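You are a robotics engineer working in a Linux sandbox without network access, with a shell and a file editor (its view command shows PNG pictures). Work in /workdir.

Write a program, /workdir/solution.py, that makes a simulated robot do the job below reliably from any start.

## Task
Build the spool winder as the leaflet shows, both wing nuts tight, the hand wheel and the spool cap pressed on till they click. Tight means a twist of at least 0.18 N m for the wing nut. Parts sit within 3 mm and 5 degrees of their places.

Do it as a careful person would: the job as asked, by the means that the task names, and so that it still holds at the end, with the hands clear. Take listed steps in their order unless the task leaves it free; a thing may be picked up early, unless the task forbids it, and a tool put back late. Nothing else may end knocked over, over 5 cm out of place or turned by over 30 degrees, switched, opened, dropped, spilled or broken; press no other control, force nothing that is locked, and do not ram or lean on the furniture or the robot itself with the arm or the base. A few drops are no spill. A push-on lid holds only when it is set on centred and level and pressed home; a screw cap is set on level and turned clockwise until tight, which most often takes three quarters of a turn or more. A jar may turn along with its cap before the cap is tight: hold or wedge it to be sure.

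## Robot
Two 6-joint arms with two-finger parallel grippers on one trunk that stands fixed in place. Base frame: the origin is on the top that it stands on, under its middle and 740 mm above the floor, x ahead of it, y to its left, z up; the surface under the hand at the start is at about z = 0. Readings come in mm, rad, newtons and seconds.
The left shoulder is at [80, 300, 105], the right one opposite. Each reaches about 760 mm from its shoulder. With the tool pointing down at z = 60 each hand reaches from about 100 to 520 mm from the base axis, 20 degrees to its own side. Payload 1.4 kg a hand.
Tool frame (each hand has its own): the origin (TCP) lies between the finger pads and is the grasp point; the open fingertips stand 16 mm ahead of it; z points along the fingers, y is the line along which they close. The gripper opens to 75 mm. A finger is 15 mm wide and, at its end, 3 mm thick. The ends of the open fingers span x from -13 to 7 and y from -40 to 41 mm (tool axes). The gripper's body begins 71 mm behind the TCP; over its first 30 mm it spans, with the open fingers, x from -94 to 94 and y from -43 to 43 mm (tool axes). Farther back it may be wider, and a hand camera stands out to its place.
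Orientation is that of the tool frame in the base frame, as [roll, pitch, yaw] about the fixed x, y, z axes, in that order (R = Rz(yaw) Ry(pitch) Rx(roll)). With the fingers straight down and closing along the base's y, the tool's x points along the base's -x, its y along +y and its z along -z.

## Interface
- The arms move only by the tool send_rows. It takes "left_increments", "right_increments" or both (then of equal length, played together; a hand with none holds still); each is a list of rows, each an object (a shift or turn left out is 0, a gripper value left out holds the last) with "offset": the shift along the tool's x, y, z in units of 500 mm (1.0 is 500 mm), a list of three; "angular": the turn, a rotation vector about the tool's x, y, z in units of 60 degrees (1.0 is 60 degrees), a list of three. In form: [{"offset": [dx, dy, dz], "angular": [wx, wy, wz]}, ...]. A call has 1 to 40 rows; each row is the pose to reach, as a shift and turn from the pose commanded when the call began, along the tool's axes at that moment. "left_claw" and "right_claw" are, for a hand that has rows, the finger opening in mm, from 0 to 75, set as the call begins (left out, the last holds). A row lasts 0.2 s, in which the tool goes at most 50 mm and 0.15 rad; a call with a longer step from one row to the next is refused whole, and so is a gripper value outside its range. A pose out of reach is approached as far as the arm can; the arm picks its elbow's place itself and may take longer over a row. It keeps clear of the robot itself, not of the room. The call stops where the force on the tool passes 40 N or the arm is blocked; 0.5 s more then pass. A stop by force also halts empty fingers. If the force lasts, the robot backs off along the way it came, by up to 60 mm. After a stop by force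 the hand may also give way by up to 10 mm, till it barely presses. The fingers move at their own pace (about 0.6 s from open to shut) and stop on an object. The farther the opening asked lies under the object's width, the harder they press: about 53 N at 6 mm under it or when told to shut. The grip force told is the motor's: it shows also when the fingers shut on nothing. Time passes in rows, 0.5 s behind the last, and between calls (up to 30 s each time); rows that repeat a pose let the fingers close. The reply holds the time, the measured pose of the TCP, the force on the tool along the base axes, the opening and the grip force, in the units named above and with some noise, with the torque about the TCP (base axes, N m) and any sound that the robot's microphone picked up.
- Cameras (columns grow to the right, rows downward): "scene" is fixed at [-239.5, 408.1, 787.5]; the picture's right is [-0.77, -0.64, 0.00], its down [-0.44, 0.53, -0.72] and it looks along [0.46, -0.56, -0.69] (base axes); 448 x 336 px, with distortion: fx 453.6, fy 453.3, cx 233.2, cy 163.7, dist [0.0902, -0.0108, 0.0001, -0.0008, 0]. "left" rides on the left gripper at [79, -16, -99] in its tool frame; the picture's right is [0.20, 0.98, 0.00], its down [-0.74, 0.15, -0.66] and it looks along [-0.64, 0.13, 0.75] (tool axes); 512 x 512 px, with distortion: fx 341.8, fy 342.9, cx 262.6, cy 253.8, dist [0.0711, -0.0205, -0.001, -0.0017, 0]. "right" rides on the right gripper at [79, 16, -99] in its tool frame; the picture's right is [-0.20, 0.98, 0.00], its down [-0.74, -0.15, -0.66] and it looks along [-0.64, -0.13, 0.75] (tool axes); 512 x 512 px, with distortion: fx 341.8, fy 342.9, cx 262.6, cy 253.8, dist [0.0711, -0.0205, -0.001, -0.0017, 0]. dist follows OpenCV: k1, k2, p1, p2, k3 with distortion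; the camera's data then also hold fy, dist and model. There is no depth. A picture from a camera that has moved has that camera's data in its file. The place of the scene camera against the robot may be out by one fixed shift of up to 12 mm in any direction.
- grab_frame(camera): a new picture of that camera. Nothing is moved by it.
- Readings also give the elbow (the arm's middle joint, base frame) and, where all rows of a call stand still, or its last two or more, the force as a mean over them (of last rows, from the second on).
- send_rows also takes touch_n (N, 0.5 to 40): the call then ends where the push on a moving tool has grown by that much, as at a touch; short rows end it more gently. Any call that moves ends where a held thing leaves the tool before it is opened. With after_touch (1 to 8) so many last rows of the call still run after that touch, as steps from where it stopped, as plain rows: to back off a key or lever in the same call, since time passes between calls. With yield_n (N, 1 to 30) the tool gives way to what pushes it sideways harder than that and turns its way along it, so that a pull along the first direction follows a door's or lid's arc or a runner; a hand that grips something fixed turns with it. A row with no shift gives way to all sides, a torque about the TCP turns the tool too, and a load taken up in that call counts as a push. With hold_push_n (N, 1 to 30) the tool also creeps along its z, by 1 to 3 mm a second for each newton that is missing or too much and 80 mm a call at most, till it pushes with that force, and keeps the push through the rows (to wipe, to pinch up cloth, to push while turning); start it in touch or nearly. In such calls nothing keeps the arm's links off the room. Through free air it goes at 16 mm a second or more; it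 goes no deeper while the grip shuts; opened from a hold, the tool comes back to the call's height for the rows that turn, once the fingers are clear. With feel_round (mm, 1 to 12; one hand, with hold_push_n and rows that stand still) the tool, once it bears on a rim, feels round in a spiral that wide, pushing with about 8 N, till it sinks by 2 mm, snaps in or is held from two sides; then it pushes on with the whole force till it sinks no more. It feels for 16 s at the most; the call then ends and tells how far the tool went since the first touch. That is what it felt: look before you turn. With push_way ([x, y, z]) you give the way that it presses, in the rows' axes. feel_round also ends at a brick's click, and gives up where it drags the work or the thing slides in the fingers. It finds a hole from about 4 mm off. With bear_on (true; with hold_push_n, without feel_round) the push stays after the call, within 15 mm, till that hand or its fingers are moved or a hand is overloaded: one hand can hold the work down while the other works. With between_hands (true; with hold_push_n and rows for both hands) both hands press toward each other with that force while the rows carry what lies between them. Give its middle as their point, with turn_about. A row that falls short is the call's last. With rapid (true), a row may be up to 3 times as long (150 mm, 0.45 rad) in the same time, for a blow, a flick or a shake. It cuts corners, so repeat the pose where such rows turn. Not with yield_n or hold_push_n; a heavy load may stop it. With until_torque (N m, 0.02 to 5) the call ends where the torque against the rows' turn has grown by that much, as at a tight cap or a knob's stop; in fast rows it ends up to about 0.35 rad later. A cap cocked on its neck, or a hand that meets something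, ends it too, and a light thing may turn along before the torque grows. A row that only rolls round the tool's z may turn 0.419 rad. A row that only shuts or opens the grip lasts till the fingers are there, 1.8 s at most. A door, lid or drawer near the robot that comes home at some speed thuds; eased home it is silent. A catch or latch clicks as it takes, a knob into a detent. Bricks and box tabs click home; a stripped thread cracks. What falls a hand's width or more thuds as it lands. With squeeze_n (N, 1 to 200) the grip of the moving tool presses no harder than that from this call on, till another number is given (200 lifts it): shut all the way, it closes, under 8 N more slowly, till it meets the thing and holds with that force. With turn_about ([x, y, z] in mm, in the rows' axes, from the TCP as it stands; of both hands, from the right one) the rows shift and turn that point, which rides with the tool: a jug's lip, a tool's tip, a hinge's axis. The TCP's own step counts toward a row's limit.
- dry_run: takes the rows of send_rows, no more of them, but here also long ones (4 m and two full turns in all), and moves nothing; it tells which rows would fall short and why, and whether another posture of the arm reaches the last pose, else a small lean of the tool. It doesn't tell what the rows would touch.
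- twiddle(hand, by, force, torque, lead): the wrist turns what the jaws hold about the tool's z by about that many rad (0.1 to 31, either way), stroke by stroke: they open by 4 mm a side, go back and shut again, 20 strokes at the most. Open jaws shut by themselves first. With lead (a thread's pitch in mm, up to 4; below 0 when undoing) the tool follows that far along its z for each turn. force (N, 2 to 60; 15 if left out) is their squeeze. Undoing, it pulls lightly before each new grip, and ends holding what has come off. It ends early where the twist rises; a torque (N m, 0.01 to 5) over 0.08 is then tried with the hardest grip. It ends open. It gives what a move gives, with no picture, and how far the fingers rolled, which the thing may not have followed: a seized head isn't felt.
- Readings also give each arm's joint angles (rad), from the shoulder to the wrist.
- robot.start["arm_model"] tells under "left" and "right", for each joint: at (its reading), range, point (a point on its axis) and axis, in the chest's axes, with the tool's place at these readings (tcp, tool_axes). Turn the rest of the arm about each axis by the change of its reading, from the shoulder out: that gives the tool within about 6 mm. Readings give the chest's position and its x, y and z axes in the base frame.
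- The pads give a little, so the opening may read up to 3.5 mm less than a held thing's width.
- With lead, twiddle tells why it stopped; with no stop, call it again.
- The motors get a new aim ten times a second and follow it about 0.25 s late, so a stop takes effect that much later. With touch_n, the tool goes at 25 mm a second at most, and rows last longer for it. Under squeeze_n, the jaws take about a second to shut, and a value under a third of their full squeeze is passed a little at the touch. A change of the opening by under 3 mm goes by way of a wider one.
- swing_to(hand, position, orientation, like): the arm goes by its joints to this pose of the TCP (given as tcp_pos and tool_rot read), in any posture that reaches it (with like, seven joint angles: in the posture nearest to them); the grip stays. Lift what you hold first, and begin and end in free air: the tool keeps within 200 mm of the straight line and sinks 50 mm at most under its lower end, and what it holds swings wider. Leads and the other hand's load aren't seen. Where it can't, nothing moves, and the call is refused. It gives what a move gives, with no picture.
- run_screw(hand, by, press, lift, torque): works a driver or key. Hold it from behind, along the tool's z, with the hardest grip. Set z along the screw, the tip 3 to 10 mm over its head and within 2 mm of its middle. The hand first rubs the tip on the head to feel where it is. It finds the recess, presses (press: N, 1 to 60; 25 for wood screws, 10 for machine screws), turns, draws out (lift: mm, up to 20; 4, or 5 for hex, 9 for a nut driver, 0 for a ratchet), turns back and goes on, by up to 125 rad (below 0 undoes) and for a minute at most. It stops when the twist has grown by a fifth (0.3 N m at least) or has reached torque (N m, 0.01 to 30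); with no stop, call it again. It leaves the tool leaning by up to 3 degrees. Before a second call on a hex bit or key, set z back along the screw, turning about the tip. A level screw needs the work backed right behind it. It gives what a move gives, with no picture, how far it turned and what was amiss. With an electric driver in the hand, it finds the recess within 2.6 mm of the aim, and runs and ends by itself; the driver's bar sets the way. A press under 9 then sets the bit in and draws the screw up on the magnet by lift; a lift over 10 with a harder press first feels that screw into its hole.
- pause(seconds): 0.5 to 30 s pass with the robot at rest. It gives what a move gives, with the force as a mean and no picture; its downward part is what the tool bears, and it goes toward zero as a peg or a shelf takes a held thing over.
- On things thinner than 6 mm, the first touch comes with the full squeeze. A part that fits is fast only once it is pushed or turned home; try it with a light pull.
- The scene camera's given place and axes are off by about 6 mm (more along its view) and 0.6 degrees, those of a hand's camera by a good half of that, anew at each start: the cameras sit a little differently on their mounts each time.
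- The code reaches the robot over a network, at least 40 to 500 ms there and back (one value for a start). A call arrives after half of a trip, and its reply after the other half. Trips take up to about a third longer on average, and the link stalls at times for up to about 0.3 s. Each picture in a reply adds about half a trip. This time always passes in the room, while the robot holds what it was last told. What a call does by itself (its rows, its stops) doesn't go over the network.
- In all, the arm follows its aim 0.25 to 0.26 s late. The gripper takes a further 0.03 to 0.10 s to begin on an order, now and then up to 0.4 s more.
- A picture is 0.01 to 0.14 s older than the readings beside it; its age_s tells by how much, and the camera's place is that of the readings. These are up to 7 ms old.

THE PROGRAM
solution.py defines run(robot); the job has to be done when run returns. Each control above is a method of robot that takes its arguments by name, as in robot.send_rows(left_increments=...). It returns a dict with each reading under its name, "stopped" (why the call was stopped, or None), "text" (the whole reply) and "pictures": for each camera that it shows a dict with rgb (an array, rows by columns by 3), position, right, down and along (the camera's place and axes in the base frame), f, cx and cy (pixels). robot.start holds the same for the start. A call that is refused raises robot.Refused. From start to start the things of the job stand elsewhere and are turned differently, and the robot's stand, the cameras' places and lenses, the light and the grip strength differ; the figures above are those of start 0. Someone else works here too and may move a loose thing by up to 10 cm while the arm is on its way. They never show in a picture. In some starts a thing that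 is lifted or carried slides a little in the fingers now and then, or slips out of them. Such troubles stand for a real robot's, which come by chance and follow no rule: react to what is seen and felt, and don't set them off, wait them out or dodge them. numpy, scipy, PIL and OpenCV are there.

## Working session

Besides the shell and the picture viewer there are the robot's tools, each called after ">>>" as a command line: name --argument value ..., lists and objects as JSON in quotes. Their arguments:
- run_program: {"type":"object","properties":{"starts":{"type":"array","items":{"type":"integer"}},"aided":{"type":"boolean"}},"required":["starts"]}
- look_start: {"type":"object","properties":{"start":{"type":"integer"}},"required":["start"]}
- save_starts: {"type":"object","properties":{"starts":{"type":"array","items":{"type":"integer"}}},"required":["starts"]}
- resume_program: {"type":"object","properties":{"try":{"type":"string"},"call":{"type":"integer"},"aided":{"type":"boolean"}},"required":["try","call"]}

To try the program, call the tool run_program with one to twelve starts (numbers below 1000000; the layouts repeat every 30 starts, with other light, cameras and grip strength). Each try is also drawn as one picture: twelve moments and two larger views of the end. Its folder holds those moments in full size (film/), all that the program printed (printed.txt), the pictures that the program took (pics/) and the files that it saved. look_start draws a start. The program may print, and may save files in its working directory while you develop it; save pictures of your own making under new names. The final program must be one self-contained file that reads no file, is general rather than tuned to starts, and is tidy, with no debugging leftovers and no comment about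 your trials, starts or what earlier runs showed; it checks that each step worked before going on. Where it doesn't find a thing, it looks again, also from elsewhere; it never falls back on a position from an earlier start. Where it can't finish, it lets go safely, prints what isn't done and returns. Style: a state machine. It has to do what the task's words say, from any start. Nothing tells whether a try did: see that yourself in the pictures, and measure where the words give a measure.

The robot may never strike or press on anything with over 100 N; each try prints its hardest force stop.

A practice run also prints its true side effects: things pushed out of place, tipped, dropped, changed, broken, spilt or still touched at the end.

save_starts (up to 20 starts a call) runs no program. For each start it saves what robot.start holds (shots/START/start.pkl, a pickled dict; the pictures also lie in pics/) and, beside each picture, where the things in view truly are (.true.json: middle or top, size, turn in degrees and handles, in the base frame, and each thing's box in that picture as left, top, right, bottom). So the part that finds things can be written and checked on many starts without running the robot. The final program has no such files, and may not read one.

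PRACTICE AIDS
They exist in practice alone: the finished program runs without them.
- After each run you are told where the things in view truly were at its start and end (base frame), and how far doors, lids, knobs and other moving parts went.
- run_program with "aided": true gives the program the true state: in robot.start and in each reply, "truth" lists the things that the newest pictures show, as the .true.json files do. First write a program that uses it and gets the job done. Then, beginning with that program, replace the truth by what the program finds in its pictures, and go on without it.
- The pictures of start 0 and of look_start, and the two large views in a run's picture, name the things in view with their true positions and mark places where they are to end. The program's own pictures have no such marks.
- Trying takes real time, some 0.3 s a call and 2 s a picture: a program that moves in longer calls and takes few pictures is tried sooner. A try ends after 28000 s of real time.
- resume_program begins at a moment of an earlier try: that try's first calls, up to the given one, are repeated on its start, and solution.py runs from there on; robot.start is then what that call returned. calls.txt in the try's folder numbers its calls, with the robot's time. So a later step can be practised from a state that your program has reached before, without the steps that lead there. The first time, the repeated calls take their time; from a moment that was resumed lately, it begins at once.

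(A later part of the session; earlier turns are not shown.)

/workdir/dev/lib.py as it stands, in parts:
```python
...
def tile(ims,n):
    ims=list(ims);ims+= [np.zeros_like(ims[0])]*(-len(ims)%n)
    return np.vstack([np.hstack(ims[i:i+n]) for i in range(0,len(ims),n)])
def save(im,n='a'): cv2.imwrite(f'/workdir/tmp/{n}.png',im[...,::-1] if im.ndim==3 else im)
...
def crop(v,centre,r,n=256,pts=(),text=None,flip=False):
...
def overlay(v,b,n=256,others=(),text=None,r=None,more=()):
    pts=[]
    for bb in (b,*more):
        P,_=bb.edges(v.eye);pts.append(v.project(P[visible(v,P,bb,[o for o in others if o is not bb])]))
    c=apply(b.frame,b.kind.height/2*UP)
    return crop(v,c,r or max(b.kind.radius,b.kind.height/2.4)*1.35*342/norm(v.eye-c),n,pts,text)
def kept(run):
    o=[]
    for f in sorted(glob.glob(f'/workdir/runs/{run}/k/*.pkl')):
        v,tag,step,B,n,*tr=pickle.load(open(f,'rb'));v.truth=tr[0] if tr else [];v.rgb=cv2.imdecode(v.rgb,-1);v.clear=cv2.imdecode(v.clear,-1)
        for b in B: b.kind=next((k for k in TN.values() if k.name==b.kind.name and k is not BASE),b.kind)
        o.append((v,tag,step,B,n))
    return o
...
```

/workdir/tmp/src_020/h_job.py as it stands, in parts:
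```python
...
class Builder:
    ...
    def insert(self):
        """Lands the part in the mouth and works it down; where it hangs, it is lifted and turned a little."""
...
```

```bash
cd /workdir && sed -n '41,66p' runs/033_start59/out.txt | grep -v hit | sed 's/  */ /g' | cut -c1-120; cat > tmp/u4.py <<'EOF'
import sys;sys.path.insert(0,'dev')
from harness import *
ims=[]
for run,ns in (('033_start59',(126,127,128,178)),('033_start56',(523,534))):
    for v,tag,step,B,n in kept(run):
        if n in ns: ims+=[overlay(v,B[0],300,text=f'{n} {tag}',r=55)]
        if n in ns[-1:]+(523,): ims+=[crop(v,B[0].middle,55,300)]
save(tile(ims,4))
EOF
python3 tmp/u4.py
```

```text
 118 165 SETBACK carry stopped in row 16 (right hand): the held thing left the tool; the commanded pose is now the measu
 128 178 base [-0.47 0.59 -0.4 ] yaw 0.06 z -0.39 0.93
 128 178 on seat [ 0. -0. -2.2] 0.36
 128 178 TRUE [ -8.25 -10.66 9. ] yaw 55.0 tilt 90 | mine [ 0. -0. -2.2]
 128 178 VERIFY axle -2.2
 131 184 SETBACK verify the fingers missed the axle
 140 196 base [-0.16 -0.31 0.19] yaw 0.02 z -0.20 0.9
 140 196 on seat [-0.01 -0. 1.41] 0.26
 140 196 TRUE [-7.36 -7.62 9. ] yaw 54.0 tilt 90 | mine [-0.01 -0. 1.41]
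 140 196 SETBACK verify the axle is not on its seat
 149 208 base [ 0.09 0.28 -0.05] yaw 0.07 z -0.26 0.91
 149 208 on seat [-0. 0. -0.32] 0.29
 149 208 TRUE [-7.36 -7.62 9. ] yaw 54.0 tilt 90 | mine [-0. 0. -0.32]
 149 208 SETBACK verify the axle is not on its seat
 173 256 found axle [ 363.75 -115.53 17.9 ] lean 90 moved [ 4.26 20.27 14.1 ]
 174 270 == axle right [ 363.75 -115.53 17.9 ] lean 90 cost 3.5 tilt 46 -44 turn 47 FERRY [ 250. -150.]
 178 288 seen axle [5.44 6.57 0. ] turn 3.2 0.47
 178 288 SETBACK approach the axle is not where it was
```

View /workdir/tmp/a.png

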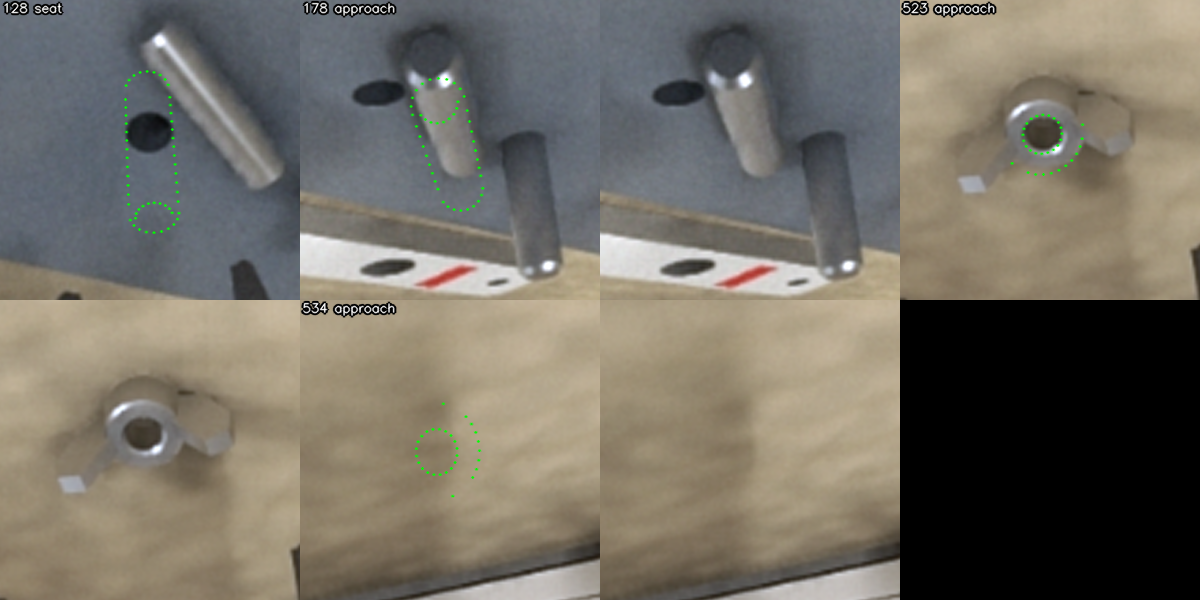

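```bash
cd /workdir && cat tmp/d1.py | head -30; cat tmp/d2.py | head -30; cat runs/022_start0/solution.py
```

```text
import sys;sys.path.insert(0,'/workdir/dev')
from lib import *
import harness
def drops():
    o=[]
    for f in sorted(glob.glob('/workdir/runs/022_*/drops.pkl')):
        for name,p0,V,B in pickle.load(open(f,'rb')):
            B=pickle.loads(B);k=harness.KINDS[name]
            for b in B: b.kind=harness.fixkind(b.kind)
            T=[t for v,tr in V for t in tr if TN.get(t['name']) is k and all(norm(b.place[:2]-t['centre'][:2])>8 for b in B if b.kind.name in(name,'litter'))]
            for v,_ in V: v.rgb=cv2.imdecode(v.rgb,-1);v.clear=cv2.imdecode(v.clear,-1)
            o.append((f.split('start')[1].split('/')[0],k,p0,[v for v,_ in V],B,min(T,key=lambda t:norm(t['centre']-p0)) if T else None))
    return o
if __name__=='__main__':
    D=drops();ims=[]
    for k in dict.fromkeys(d[1] for d in D):
        print(k.name,*[(f"t{t['tilt']} z{t['foot_top_z'][0]:.0f} d{norm((t['centre']-p0)[:2]):.0f};" if t else '?;') for s,kk,p0,V,B,t in D if kk is k])
    for s,k,p0,V,B,t in sorted(D,key=lambda d:d[1].name):
        if t and t['tilt']>5 and (k in(NUT,WHEEL,SMALL_IDLER,CAP) or not 88<t['tilt']<102):
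            vs=sorted([v for v in V if v.sees(v.project(np.array([t['centre']])))[0]],key=lambda v:norm(v.eye-t['centre']))
            ims+=[crop(v,t['centre'],(25 if k is NUT else 45)*342/norm(v.eye-t['centre']),170,text=f"{s} {k.name[-6:]} {t['tilt']}",flip=True) for v in vs[:2]]
    save(tile(ims,8))
import sys;sys.path.insert(0,'/workdir/tmp')
from d1 import *
D=drops();ims=[];i=int(sys.argv[1])
for k in list(dict.fromkeys(d[1] for d in D))[i::2]:
    o=''
    for s,kk,p0,V,B,t in D:
        if kk is not k or not t: continue
        t0=time.process_time();c=np.array(t['centre'])
        F=take_stock(V,[k],B+ROBOT_PARTS,p0,p0[:2]+[[-140],[140]],(0,*FALLS[k].rests))
        if F: f=F[0];sc=settle(f,V,.5)[1];o+=f" {t['tilt']}>{f.lean} e{norm((f.middle-c)[:2]):.0f} {sc:.2f};"
        else: o+=f" {t['tilt']}>NONE(z{c[2]:.0f});"
        if t['tilt']>5 or not F or f.lean:
            vs=sorted([v for v in V if v.sees(v.project(c[None]))[0]],key=lambda v:norm(v.eye-c))
            for v in vs[:1]:
                P=f.edges(v.eye)[0] if F else np.zeros((1,3))
                ims+=[crop(v,c,max(k.radius,k.height/2)*1.5*342/norm(v.eye-c),150,text=f"{s} {t['tilt']}>{f.lean if F else None}",flip=True,pts=[v.project(P[visible(v,P,f,[])])] if F else [])]
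    print(k.name,'%.1fs'%(time.process_time()-t0),o,flush=True)
save(tile(ims,10),f'b{i}')
import sys; sys.path.insert(0,'/workdir/dev')
import harness,lib
from lib import *
rng=np.random.default_rng(harness.start_no());out=[]
def hook(b,st):
    if len(b.todo)==len(LEAFLET): b.todo=[replace(LEAFLET[i],turns=ANY_TURN) for i in (0,1,4,5,7,8,11,12,14,16,17,18)]
    if b.setbacks>1 and not b.holding and b.todo: b.todo.pop(0);b.setbacks=0;b.lost=None;return b.choose
    if b.setbacks>3: raise SystemExit('setbacks')
    if st==b.carry:
        a=b.arm;p0=b.part.place.copy();b.rise();T=a.tool;T[:3,:3]=rot(rng.normal(size=3)*(.14,.14,0))@T[:3,:3];T[2,3]-=rng.uniform(0,40)
        try:
            a.play(a.line(T))
        except Setback: pass
        a.set_fingers(a.opening+8);b.holding=False;V=[]
        ground=ground_grid(p0[:2]+[[-140],[140]])[::8,::8];Q=[backward(a.hand,around(a.hand,*s)) for s in SURVEY]
        for i in best_lookouts([a.model.camera(q) for q in Q],ground):
            try: b.travel(a.model.tool(Q[i]),FULLY_OPEN)
            except Setback: continue
            v=a.look();V.append((harness.packed(v),b.robot.truth))
        out.append((b.part.kind.name,p0,V,pickle.dumps(b.room.bodies)));pickle.dump(out,open('drops.pkl','wb'))
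        for t in {tuple(t['centre']) for v,tr in V for t in tr if TN.get(t['name']) is b.part.kind}:
            if all(norm(o.place[:2]-t[:2])>8 for o in b.room.bodies): b.room.bodies.append(Body(Kind('litter','',(disc(max(b.part.kind.radius,b.part.kind.height/2),0,2*t[2]),)),shift(*t[:2])))
        b.todo.pop(0);b.setbacks=0;b.failed=[];return b.choose
    return st
def run(robot): harness.main(robot,cached=True,hook=hook,limit=18)
```

```bash
cd /workdir; wc -l src/*.py; cat dev/wrapper.py; cat dev/build.py; cat dev/harness.py; cat dev/ed.py; cat dev/sum.sh
```

```text
   180 src/a_geometry.py
   298 src/b_camera.py
   314 src/c_shapes.py
   250 src/d_finding.py
   178 src/e_arm.py
   146 src/f_room.py
   225 src/g_plan.py
   633 src/h_job.py
  2224 total
import sys; sys.path.insert(0,'/workdir/dev')
import harness
def hook(b,st):
    if b.setbacks>8: raise SystemExit('setbacks')
    return st
def run(robot): harness.main(robot,cached=True,hook=hook,limit=70)
import glob,re,sys
s=''.join(open(f).read().strip('\n')+'\n\n\n' for f in sorted(glob.glob('/workdir/src/*.py')))
s=''.join(l for l in s.splitlines(True) if not l.rstrip().endswith('# DEV')).rstrip('\n')+'\n'
out=sys.argv[1] if len(sys.argv)>1 else '/workdir/solution.py'
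open(out,'w').write(s);compile(s,out,'exec')
for i,l in enumerate(s.splitlines(),1):
    if len(l)>120 or re.search(r'\b(trace|keep|keep_survey)\(',l): print(i,len(l),l)
print(len(s.splitlines()),'lines')
"""dev wrapper: logs, checkpoints, resume, cached surveys"""
import sys,os,pickle,traceback,time,copy,io,glob
sys.path.insert(0,'/workdir/dev')
import lib
from lib import *
cv2.setNumThreads(1)
Room.foreign=np.zeros(ground_grid(BENCH_AREA).shape[:2],"u1")
KINDS={k.name:k for k in vars(lib).values() if isinstance(k,Kind)}
def fixkind(k): return KINDS.get(k.name,k) if k.name!='base' or len(k.solids)==len(BASE.solids) else k
class Proxy:
    def __init__(s,r): s.r=r;s.n=0;s.start=r.start;s.Refused=r.Refused;s.t=r.start['t'];s.truth=[];s.tbase=None
    def __getattr__(s,k):
        f=getattr(s.r,k)
        def g(**kw):
            if time.time()>s.end: raise SystemExit('wall limit')
            s.n+=1;o=f(**kw);s.t=o.get('t',s.t)
            if o.get('truth'):
                s.truth=o['truth'];s.tbase=next((t for t in s.truth if t['name']=='winder base'),s.tbase)
            extra=[l for l in o['text'].split('\n') if l and not l.startswith(('t:','left_','right_','chest')) and 'joints allow' not in l] if k not in('grab_frame','dry_run') else []
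            if extra or o['stopped']: lib.trace('  !!',k,o['stopped'],extra)
            return o
        return g
def dump(b):
    d=dict(b.__dict__);d.pop('robot',0);del d['troubles'];d['todo']=(len(b.todo),b.todo[0].turns if b.todo else None);d['arm']=b.arm.hand;d['arms']=[{k:v for k,v in a.__dict__.items() if k not in('robot','reply')} for a in b.arms]
    return {k:(('state',v.__name__) if hasattr(v,'__self__') else v) for k,v in d.items()}
def restore(b,d):
    d=dict(d)
    for a,s in zip(b.arms,d.pop('arms')): a.__dict__.update(s)
    if 'holding' not in d: d['holding']=True;d['todo']=(d['todo'],LEAFLET[-d['todo']].turns)
    b.__dict__.update({k:(getattr(b,v[1]) if isinstance(v,tuple) and v and isinstance(v[0],str) and v[0]=='state' else v) for k,v in d.items()})
    b.todo=list(LEAFLET[len(LEAFLET)-d['todo'][0]:]);b.arm=next(a for a in b.arms if a.hand==d['arm'])
    if b.todo and not b.todo[0].turns: b.todo[0]=replace(b.todo[0],turns=d['todo'][1])
    for x in b.room.bodies+[v for v in d.values() if isinstance(v,Body)]: x.kind=fixkind(x.kind)
def start_no(): return int(os.getcwd().split('start')[-1].split('_')[0])
def packed(view):
    v=copy.copy(view);v.rgb=cv2.imencode('.png',view.rgb)[1];v.clear=cv2.imencode('.png',view.clear)[1];return v
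def main(robot,cached=False,until=-1,hook=None,limit=40):
    out=open('out.txt','w',buffering=1);R=Proxy(robot);os.makedirs('k',exist_ok=True);cnt=[0];T0=time.time();R.end=T0+60*limit
    lib.trace=lambda *a:print('%4d %5.0f'%(R.n,R.t),*a,file=out)
    def keep(view,tag,*bodies):
        pickle.dump((packed(view),tag,len(LEAFLET)-len(b.todo),[Body(x.kind,x.frame) for x in bodies],R.n,R.truth),open('k/%03d.pkl'%cnt[0],'wb'));cnt[0]+=1
        if R.tbase and tag in('hand','seat','square','slipped'):
            B=upright(*R.tbase['centre'][:2],0,R.tbase['yaw']*DEG)@b.step.frame(0);kind=CRANK if tag=='square' else b.step.kind
            c=[t for t in R.truth if TN.get(t['name']) is kind]
            if c:
                t=min(c,key=lambda t:norm(np.array(t['centre'])-(bodies[0].place if bodies else view.tool[:3,3])))
                lib.trace('      TRUE',apply(inverse(B),(*t['centre'][:2],t['foot_top_z'][0])),'yaw',wrap(t['yaw']-R.tbase['yaw'],360),'tilt',t['tilt'],'| mine',apply(inverse(b.base.frame@b.step.frame(0)),bodies[0].place) if bodies else '')
    lib.keep=keep
    lib.keep_survey=lambda views,models:pickle.dump(([packed(v) for v in views],models),open('survey.pkl','wb'))
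    b=lib.Builder(R);b.robot=R;b.setbacks=0;state=b.survey;st=start_no()
    if robot.start['t']>1:
        c=[(round(abs(float(f.split('_t')[-1][:-4])-robot.start['t']),1),-os.path.getmtime(f),f) for f in glob.glob(f'/workdir/runs/*_start{st}/cp_*.pkl')+glob.glob(f'/workdir/runs/*_start{st}_*/cp_*.pkl')]
        f=min(c)[2];name,R.n,d=pickle.load(open(f,'rb'));restore(b,d);state=getattr(b,name);lib.trace('resumed',f,min(c)[0])
    elif cached and st<12:
        M=pickle.load(open('/workdir/tmp/models.pkl','rb'))[st];b.room=pickle.load(open(f'/workdir/tmp/R{st}.pkl','rb'))
        for x in b.room.bodies: x.kind=fixkind(x.kind)
        for a in b.arms: a.model=M[a.hand];a.swing(backward(a.hand,around(a.hand,*PARKED)))
        b.base=next(x for x in b.room.bodies if x.kind is BASE);state=b.choose
    try:
        while state and len(b.todo)>until:
            if b.room and state.__name__ in('choose','align','tighten','straddle','recover'): pickle.dump((state.__name__,R.n,dump(b)),open('cp_%02d_%s_c%d_t%.1f.pkl'%(len(LEAFLET)-len(b.todo),state.__name__,R.n,R.t),'wb'))
            if hook: state=hook(b,state)
            if state: state=b.advance(state)
    except SystemExit as e: lib.trace('ABORT',e)
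    except Exception: lib.trace('CRASH',traceback.format_exc())
    lib.trace('END todo',len(b.todo),'cpu %.0f wall %.0f'%(time.process_time(),time.time()-T0));print('left',len(b.todo))
def sub(f,a,b,n=1):
    f=f if f.startswith('/') else '/workdir/src/'+f
    s=open(f).read();assert s.count(a)>=1,(f,a);assert n==0 or s.count(a)==1,('ambiguous',f,a);open(f,'w').write(s.replace(a,b))
for d in $(ls -d runs/$1_start* | sort -t t -k3n); do echo "## $d $(tail -1 $d/out.txt)"; grep 'SETBACK\|CRASH\|Error\|FERRY\|found \|ABORT\|left the tool' $d/out.txt | sed 's/SETBACK//; s/  */ /g' | cut -c1-${2:-110} | head -${3:-14}; done
```

```bash
cd /workdir; cat src/e_arm.py src/a_geometry.py
```

```text
# ---------------------------------------------------------------- moving an arm

STIFFNESS = np.array([80, 80, 80, 10, 10, 10]) * 1e3
FRICTION_LAG = np.array([5, 12, 10, 7, 8, 8]) * 1e-3
SHAKE = np.array([14, 24, -22, 22, 22, 22]) * 1e-3
WRIST = np.array([0, 0, 0, 1, 1, 0])
KEEP_OUT = Body(Kind("mast and arm feet", "", (
    disc(52, 0, 56), disc(32, 0, 102), disc(17, 0, 700, x=-19),
    *(Solid(35, 103, 0, 0, 65, *root[:2]) for root in ROOT.values()))), np.eye(4))
# How far the robot keeps the fingers, palm, camera and wrist motor from that, and from the axis of the upper arm.
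BERTH = np.array([(0, 56), (-4, 41), (15, 68), (30, 0)])


class Setback(Exception):
    """A step did not go as planned."""


class NoWay(Setback):
    """A motion could not be planned, and nothing has moved."""


def grip(yaw, tilt=0.0, cant=0.0):
    """Tool axes that lean forward by the tilt; the line between the fingers is off level by the cant."""
    return rz(yaw) @ rx(cant) @ ry(-tilt) @ DOWN


def around(hand, radius, bearing, z, tilt=0.0, yaw=0.0):
    """Tool pose about the foot of an arm; angles in degrees, positive towards the other arm."""
    bearing, yaw = -SIDE[hand] * bearing * DEG, -SIDE[hand] * yaw * DEG
    return pose(grip(bearing + yaw, tilt * DEG), ROOT[hand] + rz(bearing) @ (radius, 0, z))


@lru_cache(maxsize=None)
def hand_points(opening):
    """Points on the skin of the fingers, of their heels, and of the palm and camera, in the tool frame."""
    fingers = [(x, side * (opening / 2 + y), z)
               for z in (16, 8, 0, -8, -16, -22, -28, -36, -47, -62)
               for x in np.linspace(6.5, 0.92 * z - 21, 7 if z < 8 else 3)
               for y in (0, np.interp(z, (-62, -16, 16), (30, 9, 3))) for side in (1, -1)]
    heels = [(x, y * (opening / 2 + 10), -52) for x in (-80, -92) for y in np.linspace(-1, 1, 7)]
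    palm = [(x, y, z) for y in np.linspace(-44, 44, 7)
            for x, z in [(x, -71) for x in range(-94, 30, 15)] + [(50, -95), (72, -105), (90, -87), (106, -105),
                                                                  (-94, -101), (-80, -166), (-80, -240)]]
    return np.array(fingers), np.array(heels), np.array(palm, float)


class Arm:
    """One arm. Its joints stick, so it leads them when it moves and shakes them out when it stops."""

    def __init__(self, robot, hand):
        self.robot, self.hand, self.model = robot, hand, ArmModel(hand)
        self.clicked = False
        self.take(robot.start)
        self.aim, self.adrift = self.q, True

    def take(self, reply):
        self.reply, self.q = self.listen(reply), read_joints(reply, self.hand)

    def listen(self, reply):
        self.clicked |= any(sound in reply["text"] for sound in ("snap", "click"))
        return reply

    @property
    def tool(self):
        return self.model.tool(self.q)

    @property
    def opening(self):
        return self.reply[self.hand + "_gripper_width"]

    @property
    def twist(self):
        """Torque in N m with which the tool is held back from turning clockwise."""
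        return self.reply[self.hand + "_torque"][2]

    def margin(self, tool):
        q = self.model.joints(tool)
        return -1.0 if q is None else min((q - JOINT_LOW).min(), (JOINT_HIGH - q).min())

    def joints(self, tool):
        if self.margin(tool) < -0.05:
            raise NoWay("a pose is out of reach")
        return self.model.joints(tool)

    def own_clearance(self, q, opening):
        """About how much nearer to its own body the robot would let the hand come."""
        fingers, heels, palm = hand_points(round(opening))
        groups = fingers, np.vstack([heels, palm[palm[:, 0] < 40]]), [(88, -20 * SIDE[self.hand], -118)]
        berth, least = np.repeat(BERTH, [*map(len, groups), 1], 0), np.inf
        for angles, slack in ((q, 0), (q + self.model.errors[:6], 10)):
            frames = shift(*ROOT[self.hand]) @ links(self.hand, angles)
            points = np.vstack([apply(frames[-1] @ FLANGE_TO_TOOL, np.vstack(groups)), apply(frames[3], (62, 0, -74))])
            local = apply(inverse(frames[1]), points) + (10, 0, 0)
            gaps = np.c_[KEEP_OUT.distance(points), norm(local - np.clip(local[:, 2:], 0, 264) * UP)] - berth
            least = min(least, gaps.min() + slack, norm(points[:, :2] - ROOT[self.hand][:2] * (1, -1)).min() - 100)
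        return least

    def swing(self, q):
        """Goes to joint angles outright, which also settles any doubt about the present aim."""
        target = forward(self.hand, q)
        try:
            self.take(self.robot.swing_to(
                hand=self.hand, position=target[:3, 3].tolist(), like=np.insert(q, 2, 0).tolist(),
                orientation=Rotation.from_matrix(target[:3, :3]).as_euler("xyz").tolist()))
            self.aim, self.adrift = q, False
        except self.robot.Refused:
            self.play([q, q])

    def rows(self, path):
        steps = inverse(forward(self.hand, self.aim)) @ [forward(self.hand, q) for q in path]
        return {self.hand + "_increments": [
            {"offset": (step[:3, 3] / 500).tolist(), "angular": (rotvec(step) / (60 * DEG)).tolist()}
            for step in steps]}

    def permitted(self, path):
        """The path without the small swerves round its end that would take the hand too near the robot."""
        if min(self.own_clearance(q, self.opening) for q in path) < 25:
            short = re.findall(r"short: row ([\d, ]+)", self.listen(self.robot.dry_run(**self.rows(path)))["text"])
            for row in map(int, re.findall(r"\d+", " ".join(short))):
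                if row == len(path) or np.abs(path[row - 1] - path[-1]).max() > 0.06:
                    raise NoWay("the hand would meet the robot's own body")
                path[row - 1] = path[-1]
            if short: trace('  permitted', short, len(path))  # DEV
        return path

    def play(self, waypoints, **options):
        """Runs through joint angles, one row each unless a step is too long for that."""
        path = [self.aim]
        for q in np.clip(waypoints, JOINT_LOW + 0.01, JOINT_HIGH - 0.01):
            speeds = np.array([jacobian(self.hand, at) @ (q - path[-1]) for at in np.linspace(path[-1], q, 3)])
            count = int(max(norm(speeds[:, :3]).max() / 44, norm(speeds[:, 3:]).max() / 0.135)) + 1
            path.extend(np.linspace(path[-1], q, count + 1)[1:])
        for piece in np.array_split(path[1:], (len(path) + 38) // 40):
            self.take(self.robot.send_rows(**self.rows(self.permitted(piece)), **options))
            if self.reply["stopped"] or "out of reach" in self.reply["text"]:
                self.aim, self.adrift = self.q, True
                raise Setback(self.reply["stopped"] or "the arm fell short")
            self.aim = piece[-1]
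            self.adrift |= self.own_clearance(self.aim, self.opening) < 6

    def set_fingers(self, opening):
        self.play([self.aim] * 2, **{self.hand + "_claw": float(np.clip(opening, 0, FULLY_OPEN))})

    def lift(self, height, step):
        """Raises the tool straight up, by the height or by as much of it as it can."""
        for z in np.linspace(height, 0, 5, endpoint=False):
            if self.margin(shift(z=z) @ self.tool) > 0.04:
                with suppress(NoWay):
                    return self.play(self.line(shift(z=z) @ self.tool, step))

    def follow(self, tools, lead=1.0):
        """Joint angles through tool poses after the first, each led by the lag that friction will take back."""
        path = np.array([self.joints(tool) for tool in tools])
        return list(path[1:] + lead * FRICTION_LAG * np.clip(np.diff(path, axis=0) * (len(path) - 1) / 0.006, -1, 1))

    def line(self, target, step=20.0, start=None, lead=1.0):
        start = self.tool if start is None else start
        way, turn = target[:3, 3] - start[:3, 3], rotvec(target[:3, :3] @ start[:3, :3].T)
        count = int(max(norm(way) / step, norm(turn) / 0.12)) + 1
        return self.follow([pose(rot(turn * t) @ start[:3, :3], start[:3, 3] + way * t)
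                            for t in np.linspace(0, 1, count + 1)], lead)

    def shake(self, q, which=1, rows=10):
        """A dying shake, after which the joints rest at their aim and not beside it."""
        return [q + which * SHAKE * size * (-1) ** i for i, size in enumerate(np.linspace(1, 0.2, rows))] + [q]

    def go(self, target, step=20.0):
        self.play(self.line(target, step) + self.shake(self.joints(target), 0.85, 8))

    def bearing_down(self, q, force):
        """The aim with which the arm, held up at these joint angles, presses straight down."""
        return q - force * jacobian(self.hand, q + self.model.errors[:6])[2] / STIFFNESS

    def look(self):
        picture = self.listen(self.robot.grab_frame(camera=self.hand))["pictures"][self.hand]
        return View(picture, self.hand, self.q, self.opening).locate(self.model)


"""Builds the spool winder of the leaflet with two soft arms and their hand cameras.

The arms first calibrate themselves on the grain of the bench. Each part is then
found, picked up, measured in the fingers, lined up with its seat and pressed home.
Lengths are in mm, angles in rad, forces in N; poses are 4 x 4 matrices.
"""
import re
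from contextlib import suppress
from dataclasses import dataclass, replace
from functools import cached_property, lru_cache
from itertools import islice, product

import cv2
import numpy as np
from scipy.spatial.transform import Rotation

# ---------------------------------------------------------------- geometry

UP = np.array([0.0, 0.0, 1.0])
DOWN = np.diag([-1.0, 1.0, -1.0])
DEG = np.pi / 180


def rot(vector):
    return cv2.Rodrigues(np.array(vector, float))[0]


def rotvec(matrix):
    return Rotation.from_matrix(matrix[:3, :3]).as_rotvec()


def rx(angle):
    c, s = np.cos(angle), np.sin(angle)
    return np.array([[1, 0, 0], [0, c, -s], [0, s, c]])


def ry(angle):
    c, s = np.cos(angle), np.sin(angle)
    return np.array([[c, 0, s], [0, 1, 0], [-s, 0, c]])


def rz(angle):
    c, s = np.cos(angle), np.sin(angle)
    return np.array([[c, -s, 0], [s, c, 0], [0, 0, 1]])


def pose(rotation, position=(0, 0, 0)):
    result = np.eye(4)
    result[:3, :3] = rotation
    result[:3, 3] = position
    return result


def shift(x=0.0, y=0.0, z=0.0):
    return pose(np.eye(3), (x, y, z))


def upright(x, y, z=0.0, yaw=0.0):
    return pose(rz(yaw), (x, y, z))


def twist(six):
    return pose(rot(six[3:]), six[:3])


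def inverse(frame):
    return np.linalg.inv(frame)


def apply(frame, points):
    return np.asarray(points) @ frame[:3, :3].T + frame[:3, 3]


def yaw_of(frame):
    return np.arctan2(frame[1, 0], frame[0, 0])


def wrap(angle, period=2 * np.pi):
    return (angle + period / 2) % period - period / 2


def ramp(value, low, high):
    return np.clip((value - low) / (high - low), 0, 1)


def norm(vectors):
    return np.linalg.norm(vectors, axis=-1)


def unit(vectors):
    return vectors / (norm(vectors)[..., None] + 1e-12)


# ---------------------------------------------------------------- kinematics

SIDE = {"left": 1.0, "right": -1.0}
ROOT = {hand: np.array([60.0, 300.0 * side, 0.0]) for hand, side in SIDE.items()}
JOINT_LOW = np.array([-2.583, -1.536, 0.35, -1.536, 0.035, -2.059])
JOINT_HIGH = np.array([3.019, 2.059, 3.054, 1.536, 3.107, 2.059])
FLANGE_TO_TOOL = pose(DOWN, (-44, 0, -166.25))
LINK_MASS = np.array([0.0, 1.4, 1.0, 0.45, 0.4, 0.7])
LINK_CENTRE = np.array([(0, 0, 0), (0, 0, 132), (122, 0, 55), (20, 0, -55), (0, 0, -35), (-15, 0, -85)])
GEAR_GIVE = np.array([0, 0.0005, 0.0005, 0.015, 0.015, 0])


def links(hand, q):
    """Frames of the six links, relative to the foot of the arm."""
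    side = SIDE[hand]
    frames = [pose(rz(-side * q[0]), (0, 0, 105))]
    for step in (pose(ry(q[1]), (20, 0, 0)),
                 pose(ry(q[2] - np.pi / 2), (0, 0, 264)),
                 pose(ry(q[3] - np.pi / 2), (245, 0, 60)),
                 pose(rx(side * (q[4] - np.pi / 2)), (0, 0, -74)),
                 pose(rz(side * q[5]))):
        frames.append(frames[-1] @ step)
    return np.array(frames)


def joint_axes(hand, frames):
    side = SIDE[hand]
    local = [(0, 0, -side), (0, 1, 0), (0, 1, 0), (0, 1, 0), (side, 0, 0), (0, 0, side)]
    return np.einsum("jab,jb->ja", frames[:, :3, :3], local)


def forward(hand, q):
    """Tool pose as the robot reckons it from its motors."""
    return shift(*ROOT[hand]) @ links(hand, q)[-1] @ FLANGE_TO_TOOL


def backward(hand, tool):
    """Joint angles for a tool pose, or None beyond the length of the arm."""
    side = SIDE[hand]
    flange = tool @ inverse(FLANGE_TO_TOOL)
    wrist = flange[:3, 3] - ROOT[hand] - 105 * UP
    bearing = np.arctan2(wrist[1], wrist[0])
    m = rz(-bearing) @ flange[:3, :3]
    pitch = np.arctan2(m[0, 2], m[2, 2])
    out = np.hypot(wrist[0], wrist[1]) - 20 + 74 * np.sin(pitch)
    high = wrist[2] + 74 * np.cos(pitch)
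    upper, fore = 264, np.hypot(245, 60)
    cosine = (out ** 2 + high ** 2 - upper ** 2 - fore ** 2) / (2 * upper * fore)
    if abs(cosine) > 1:
        return None
    bend = np.arccos(cosine)
    shoulder = np.arctan2(out, high) - np.arctan2(fore * np.sin(bend), upper + fore * cosine)
    elbow = bend + np.arctan2(60, 245)
    return np.array([-side * bearing, shoulder, elbow, pitch - shoulder - elbow + np.pi,
                     np.pi / 2 - side * np.arcsin(np.clip(m[1, 2], -1, 1)),
                     side * np.arctan2(m[1, 0], m[1, 1])])


def jacobian(hand, q):
    frames = links(hand, q)
    axes = joint_axes(hand, frames)
    arms = (frames[-1] @ FLANGE_TO_TOOL)[:3, 3] - frames[:, :3, 3]
    return np.vstack([np.cross(axes, arms).T, axes.T])


def sag(hand, q):
    """How far the weight of the arm turns each joint beyond its motor."""
    frames = links(hand, q)
    origins = frames[:, :3, 3]
    centres = np.einsum("jab,jb->ja", frames[:, :3, :3], LINK_CENTRE) + origins
    beyond = np.triu(np.ones((6, 6))) * LINK_MASS
    lever = beyond @ centres - beyond.sum(1)[:, None] * origins
    axes = joint_axes(hand, frames)
    return GEAR_GIVE * 0.00981 * (lever[:, 0] * axes[:, 1] - lever[:, 1] * axes[:, 0])


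def read_joints(reply, hand):
    """Joint angles, sharpened with the less noisy reading of the tool pose."""
    q = np.delete(reply[hand + "_joint angles"], 2)
    tool = forward(hand, q)
    turned = Rotation.from_euler("xyz", reply[hand + "_tool_rot"]).as_matrix() @ tool[:3, :3].T
    miss = np.r_[reply[hand + "_tcp_pos"] - tool[:3, 3], rotvec(turned)]
    weight = 1 / np.repeat([0.08, 0.001], 3)
    system = np.vstack([jacobian(hand, q) * weight[:, None], np.eye(6) / 0.0007])
    return q + np.linalg.lstsq(system, np.r_[miss * weight, np.zeros(6)], rcond=None)[0]
```

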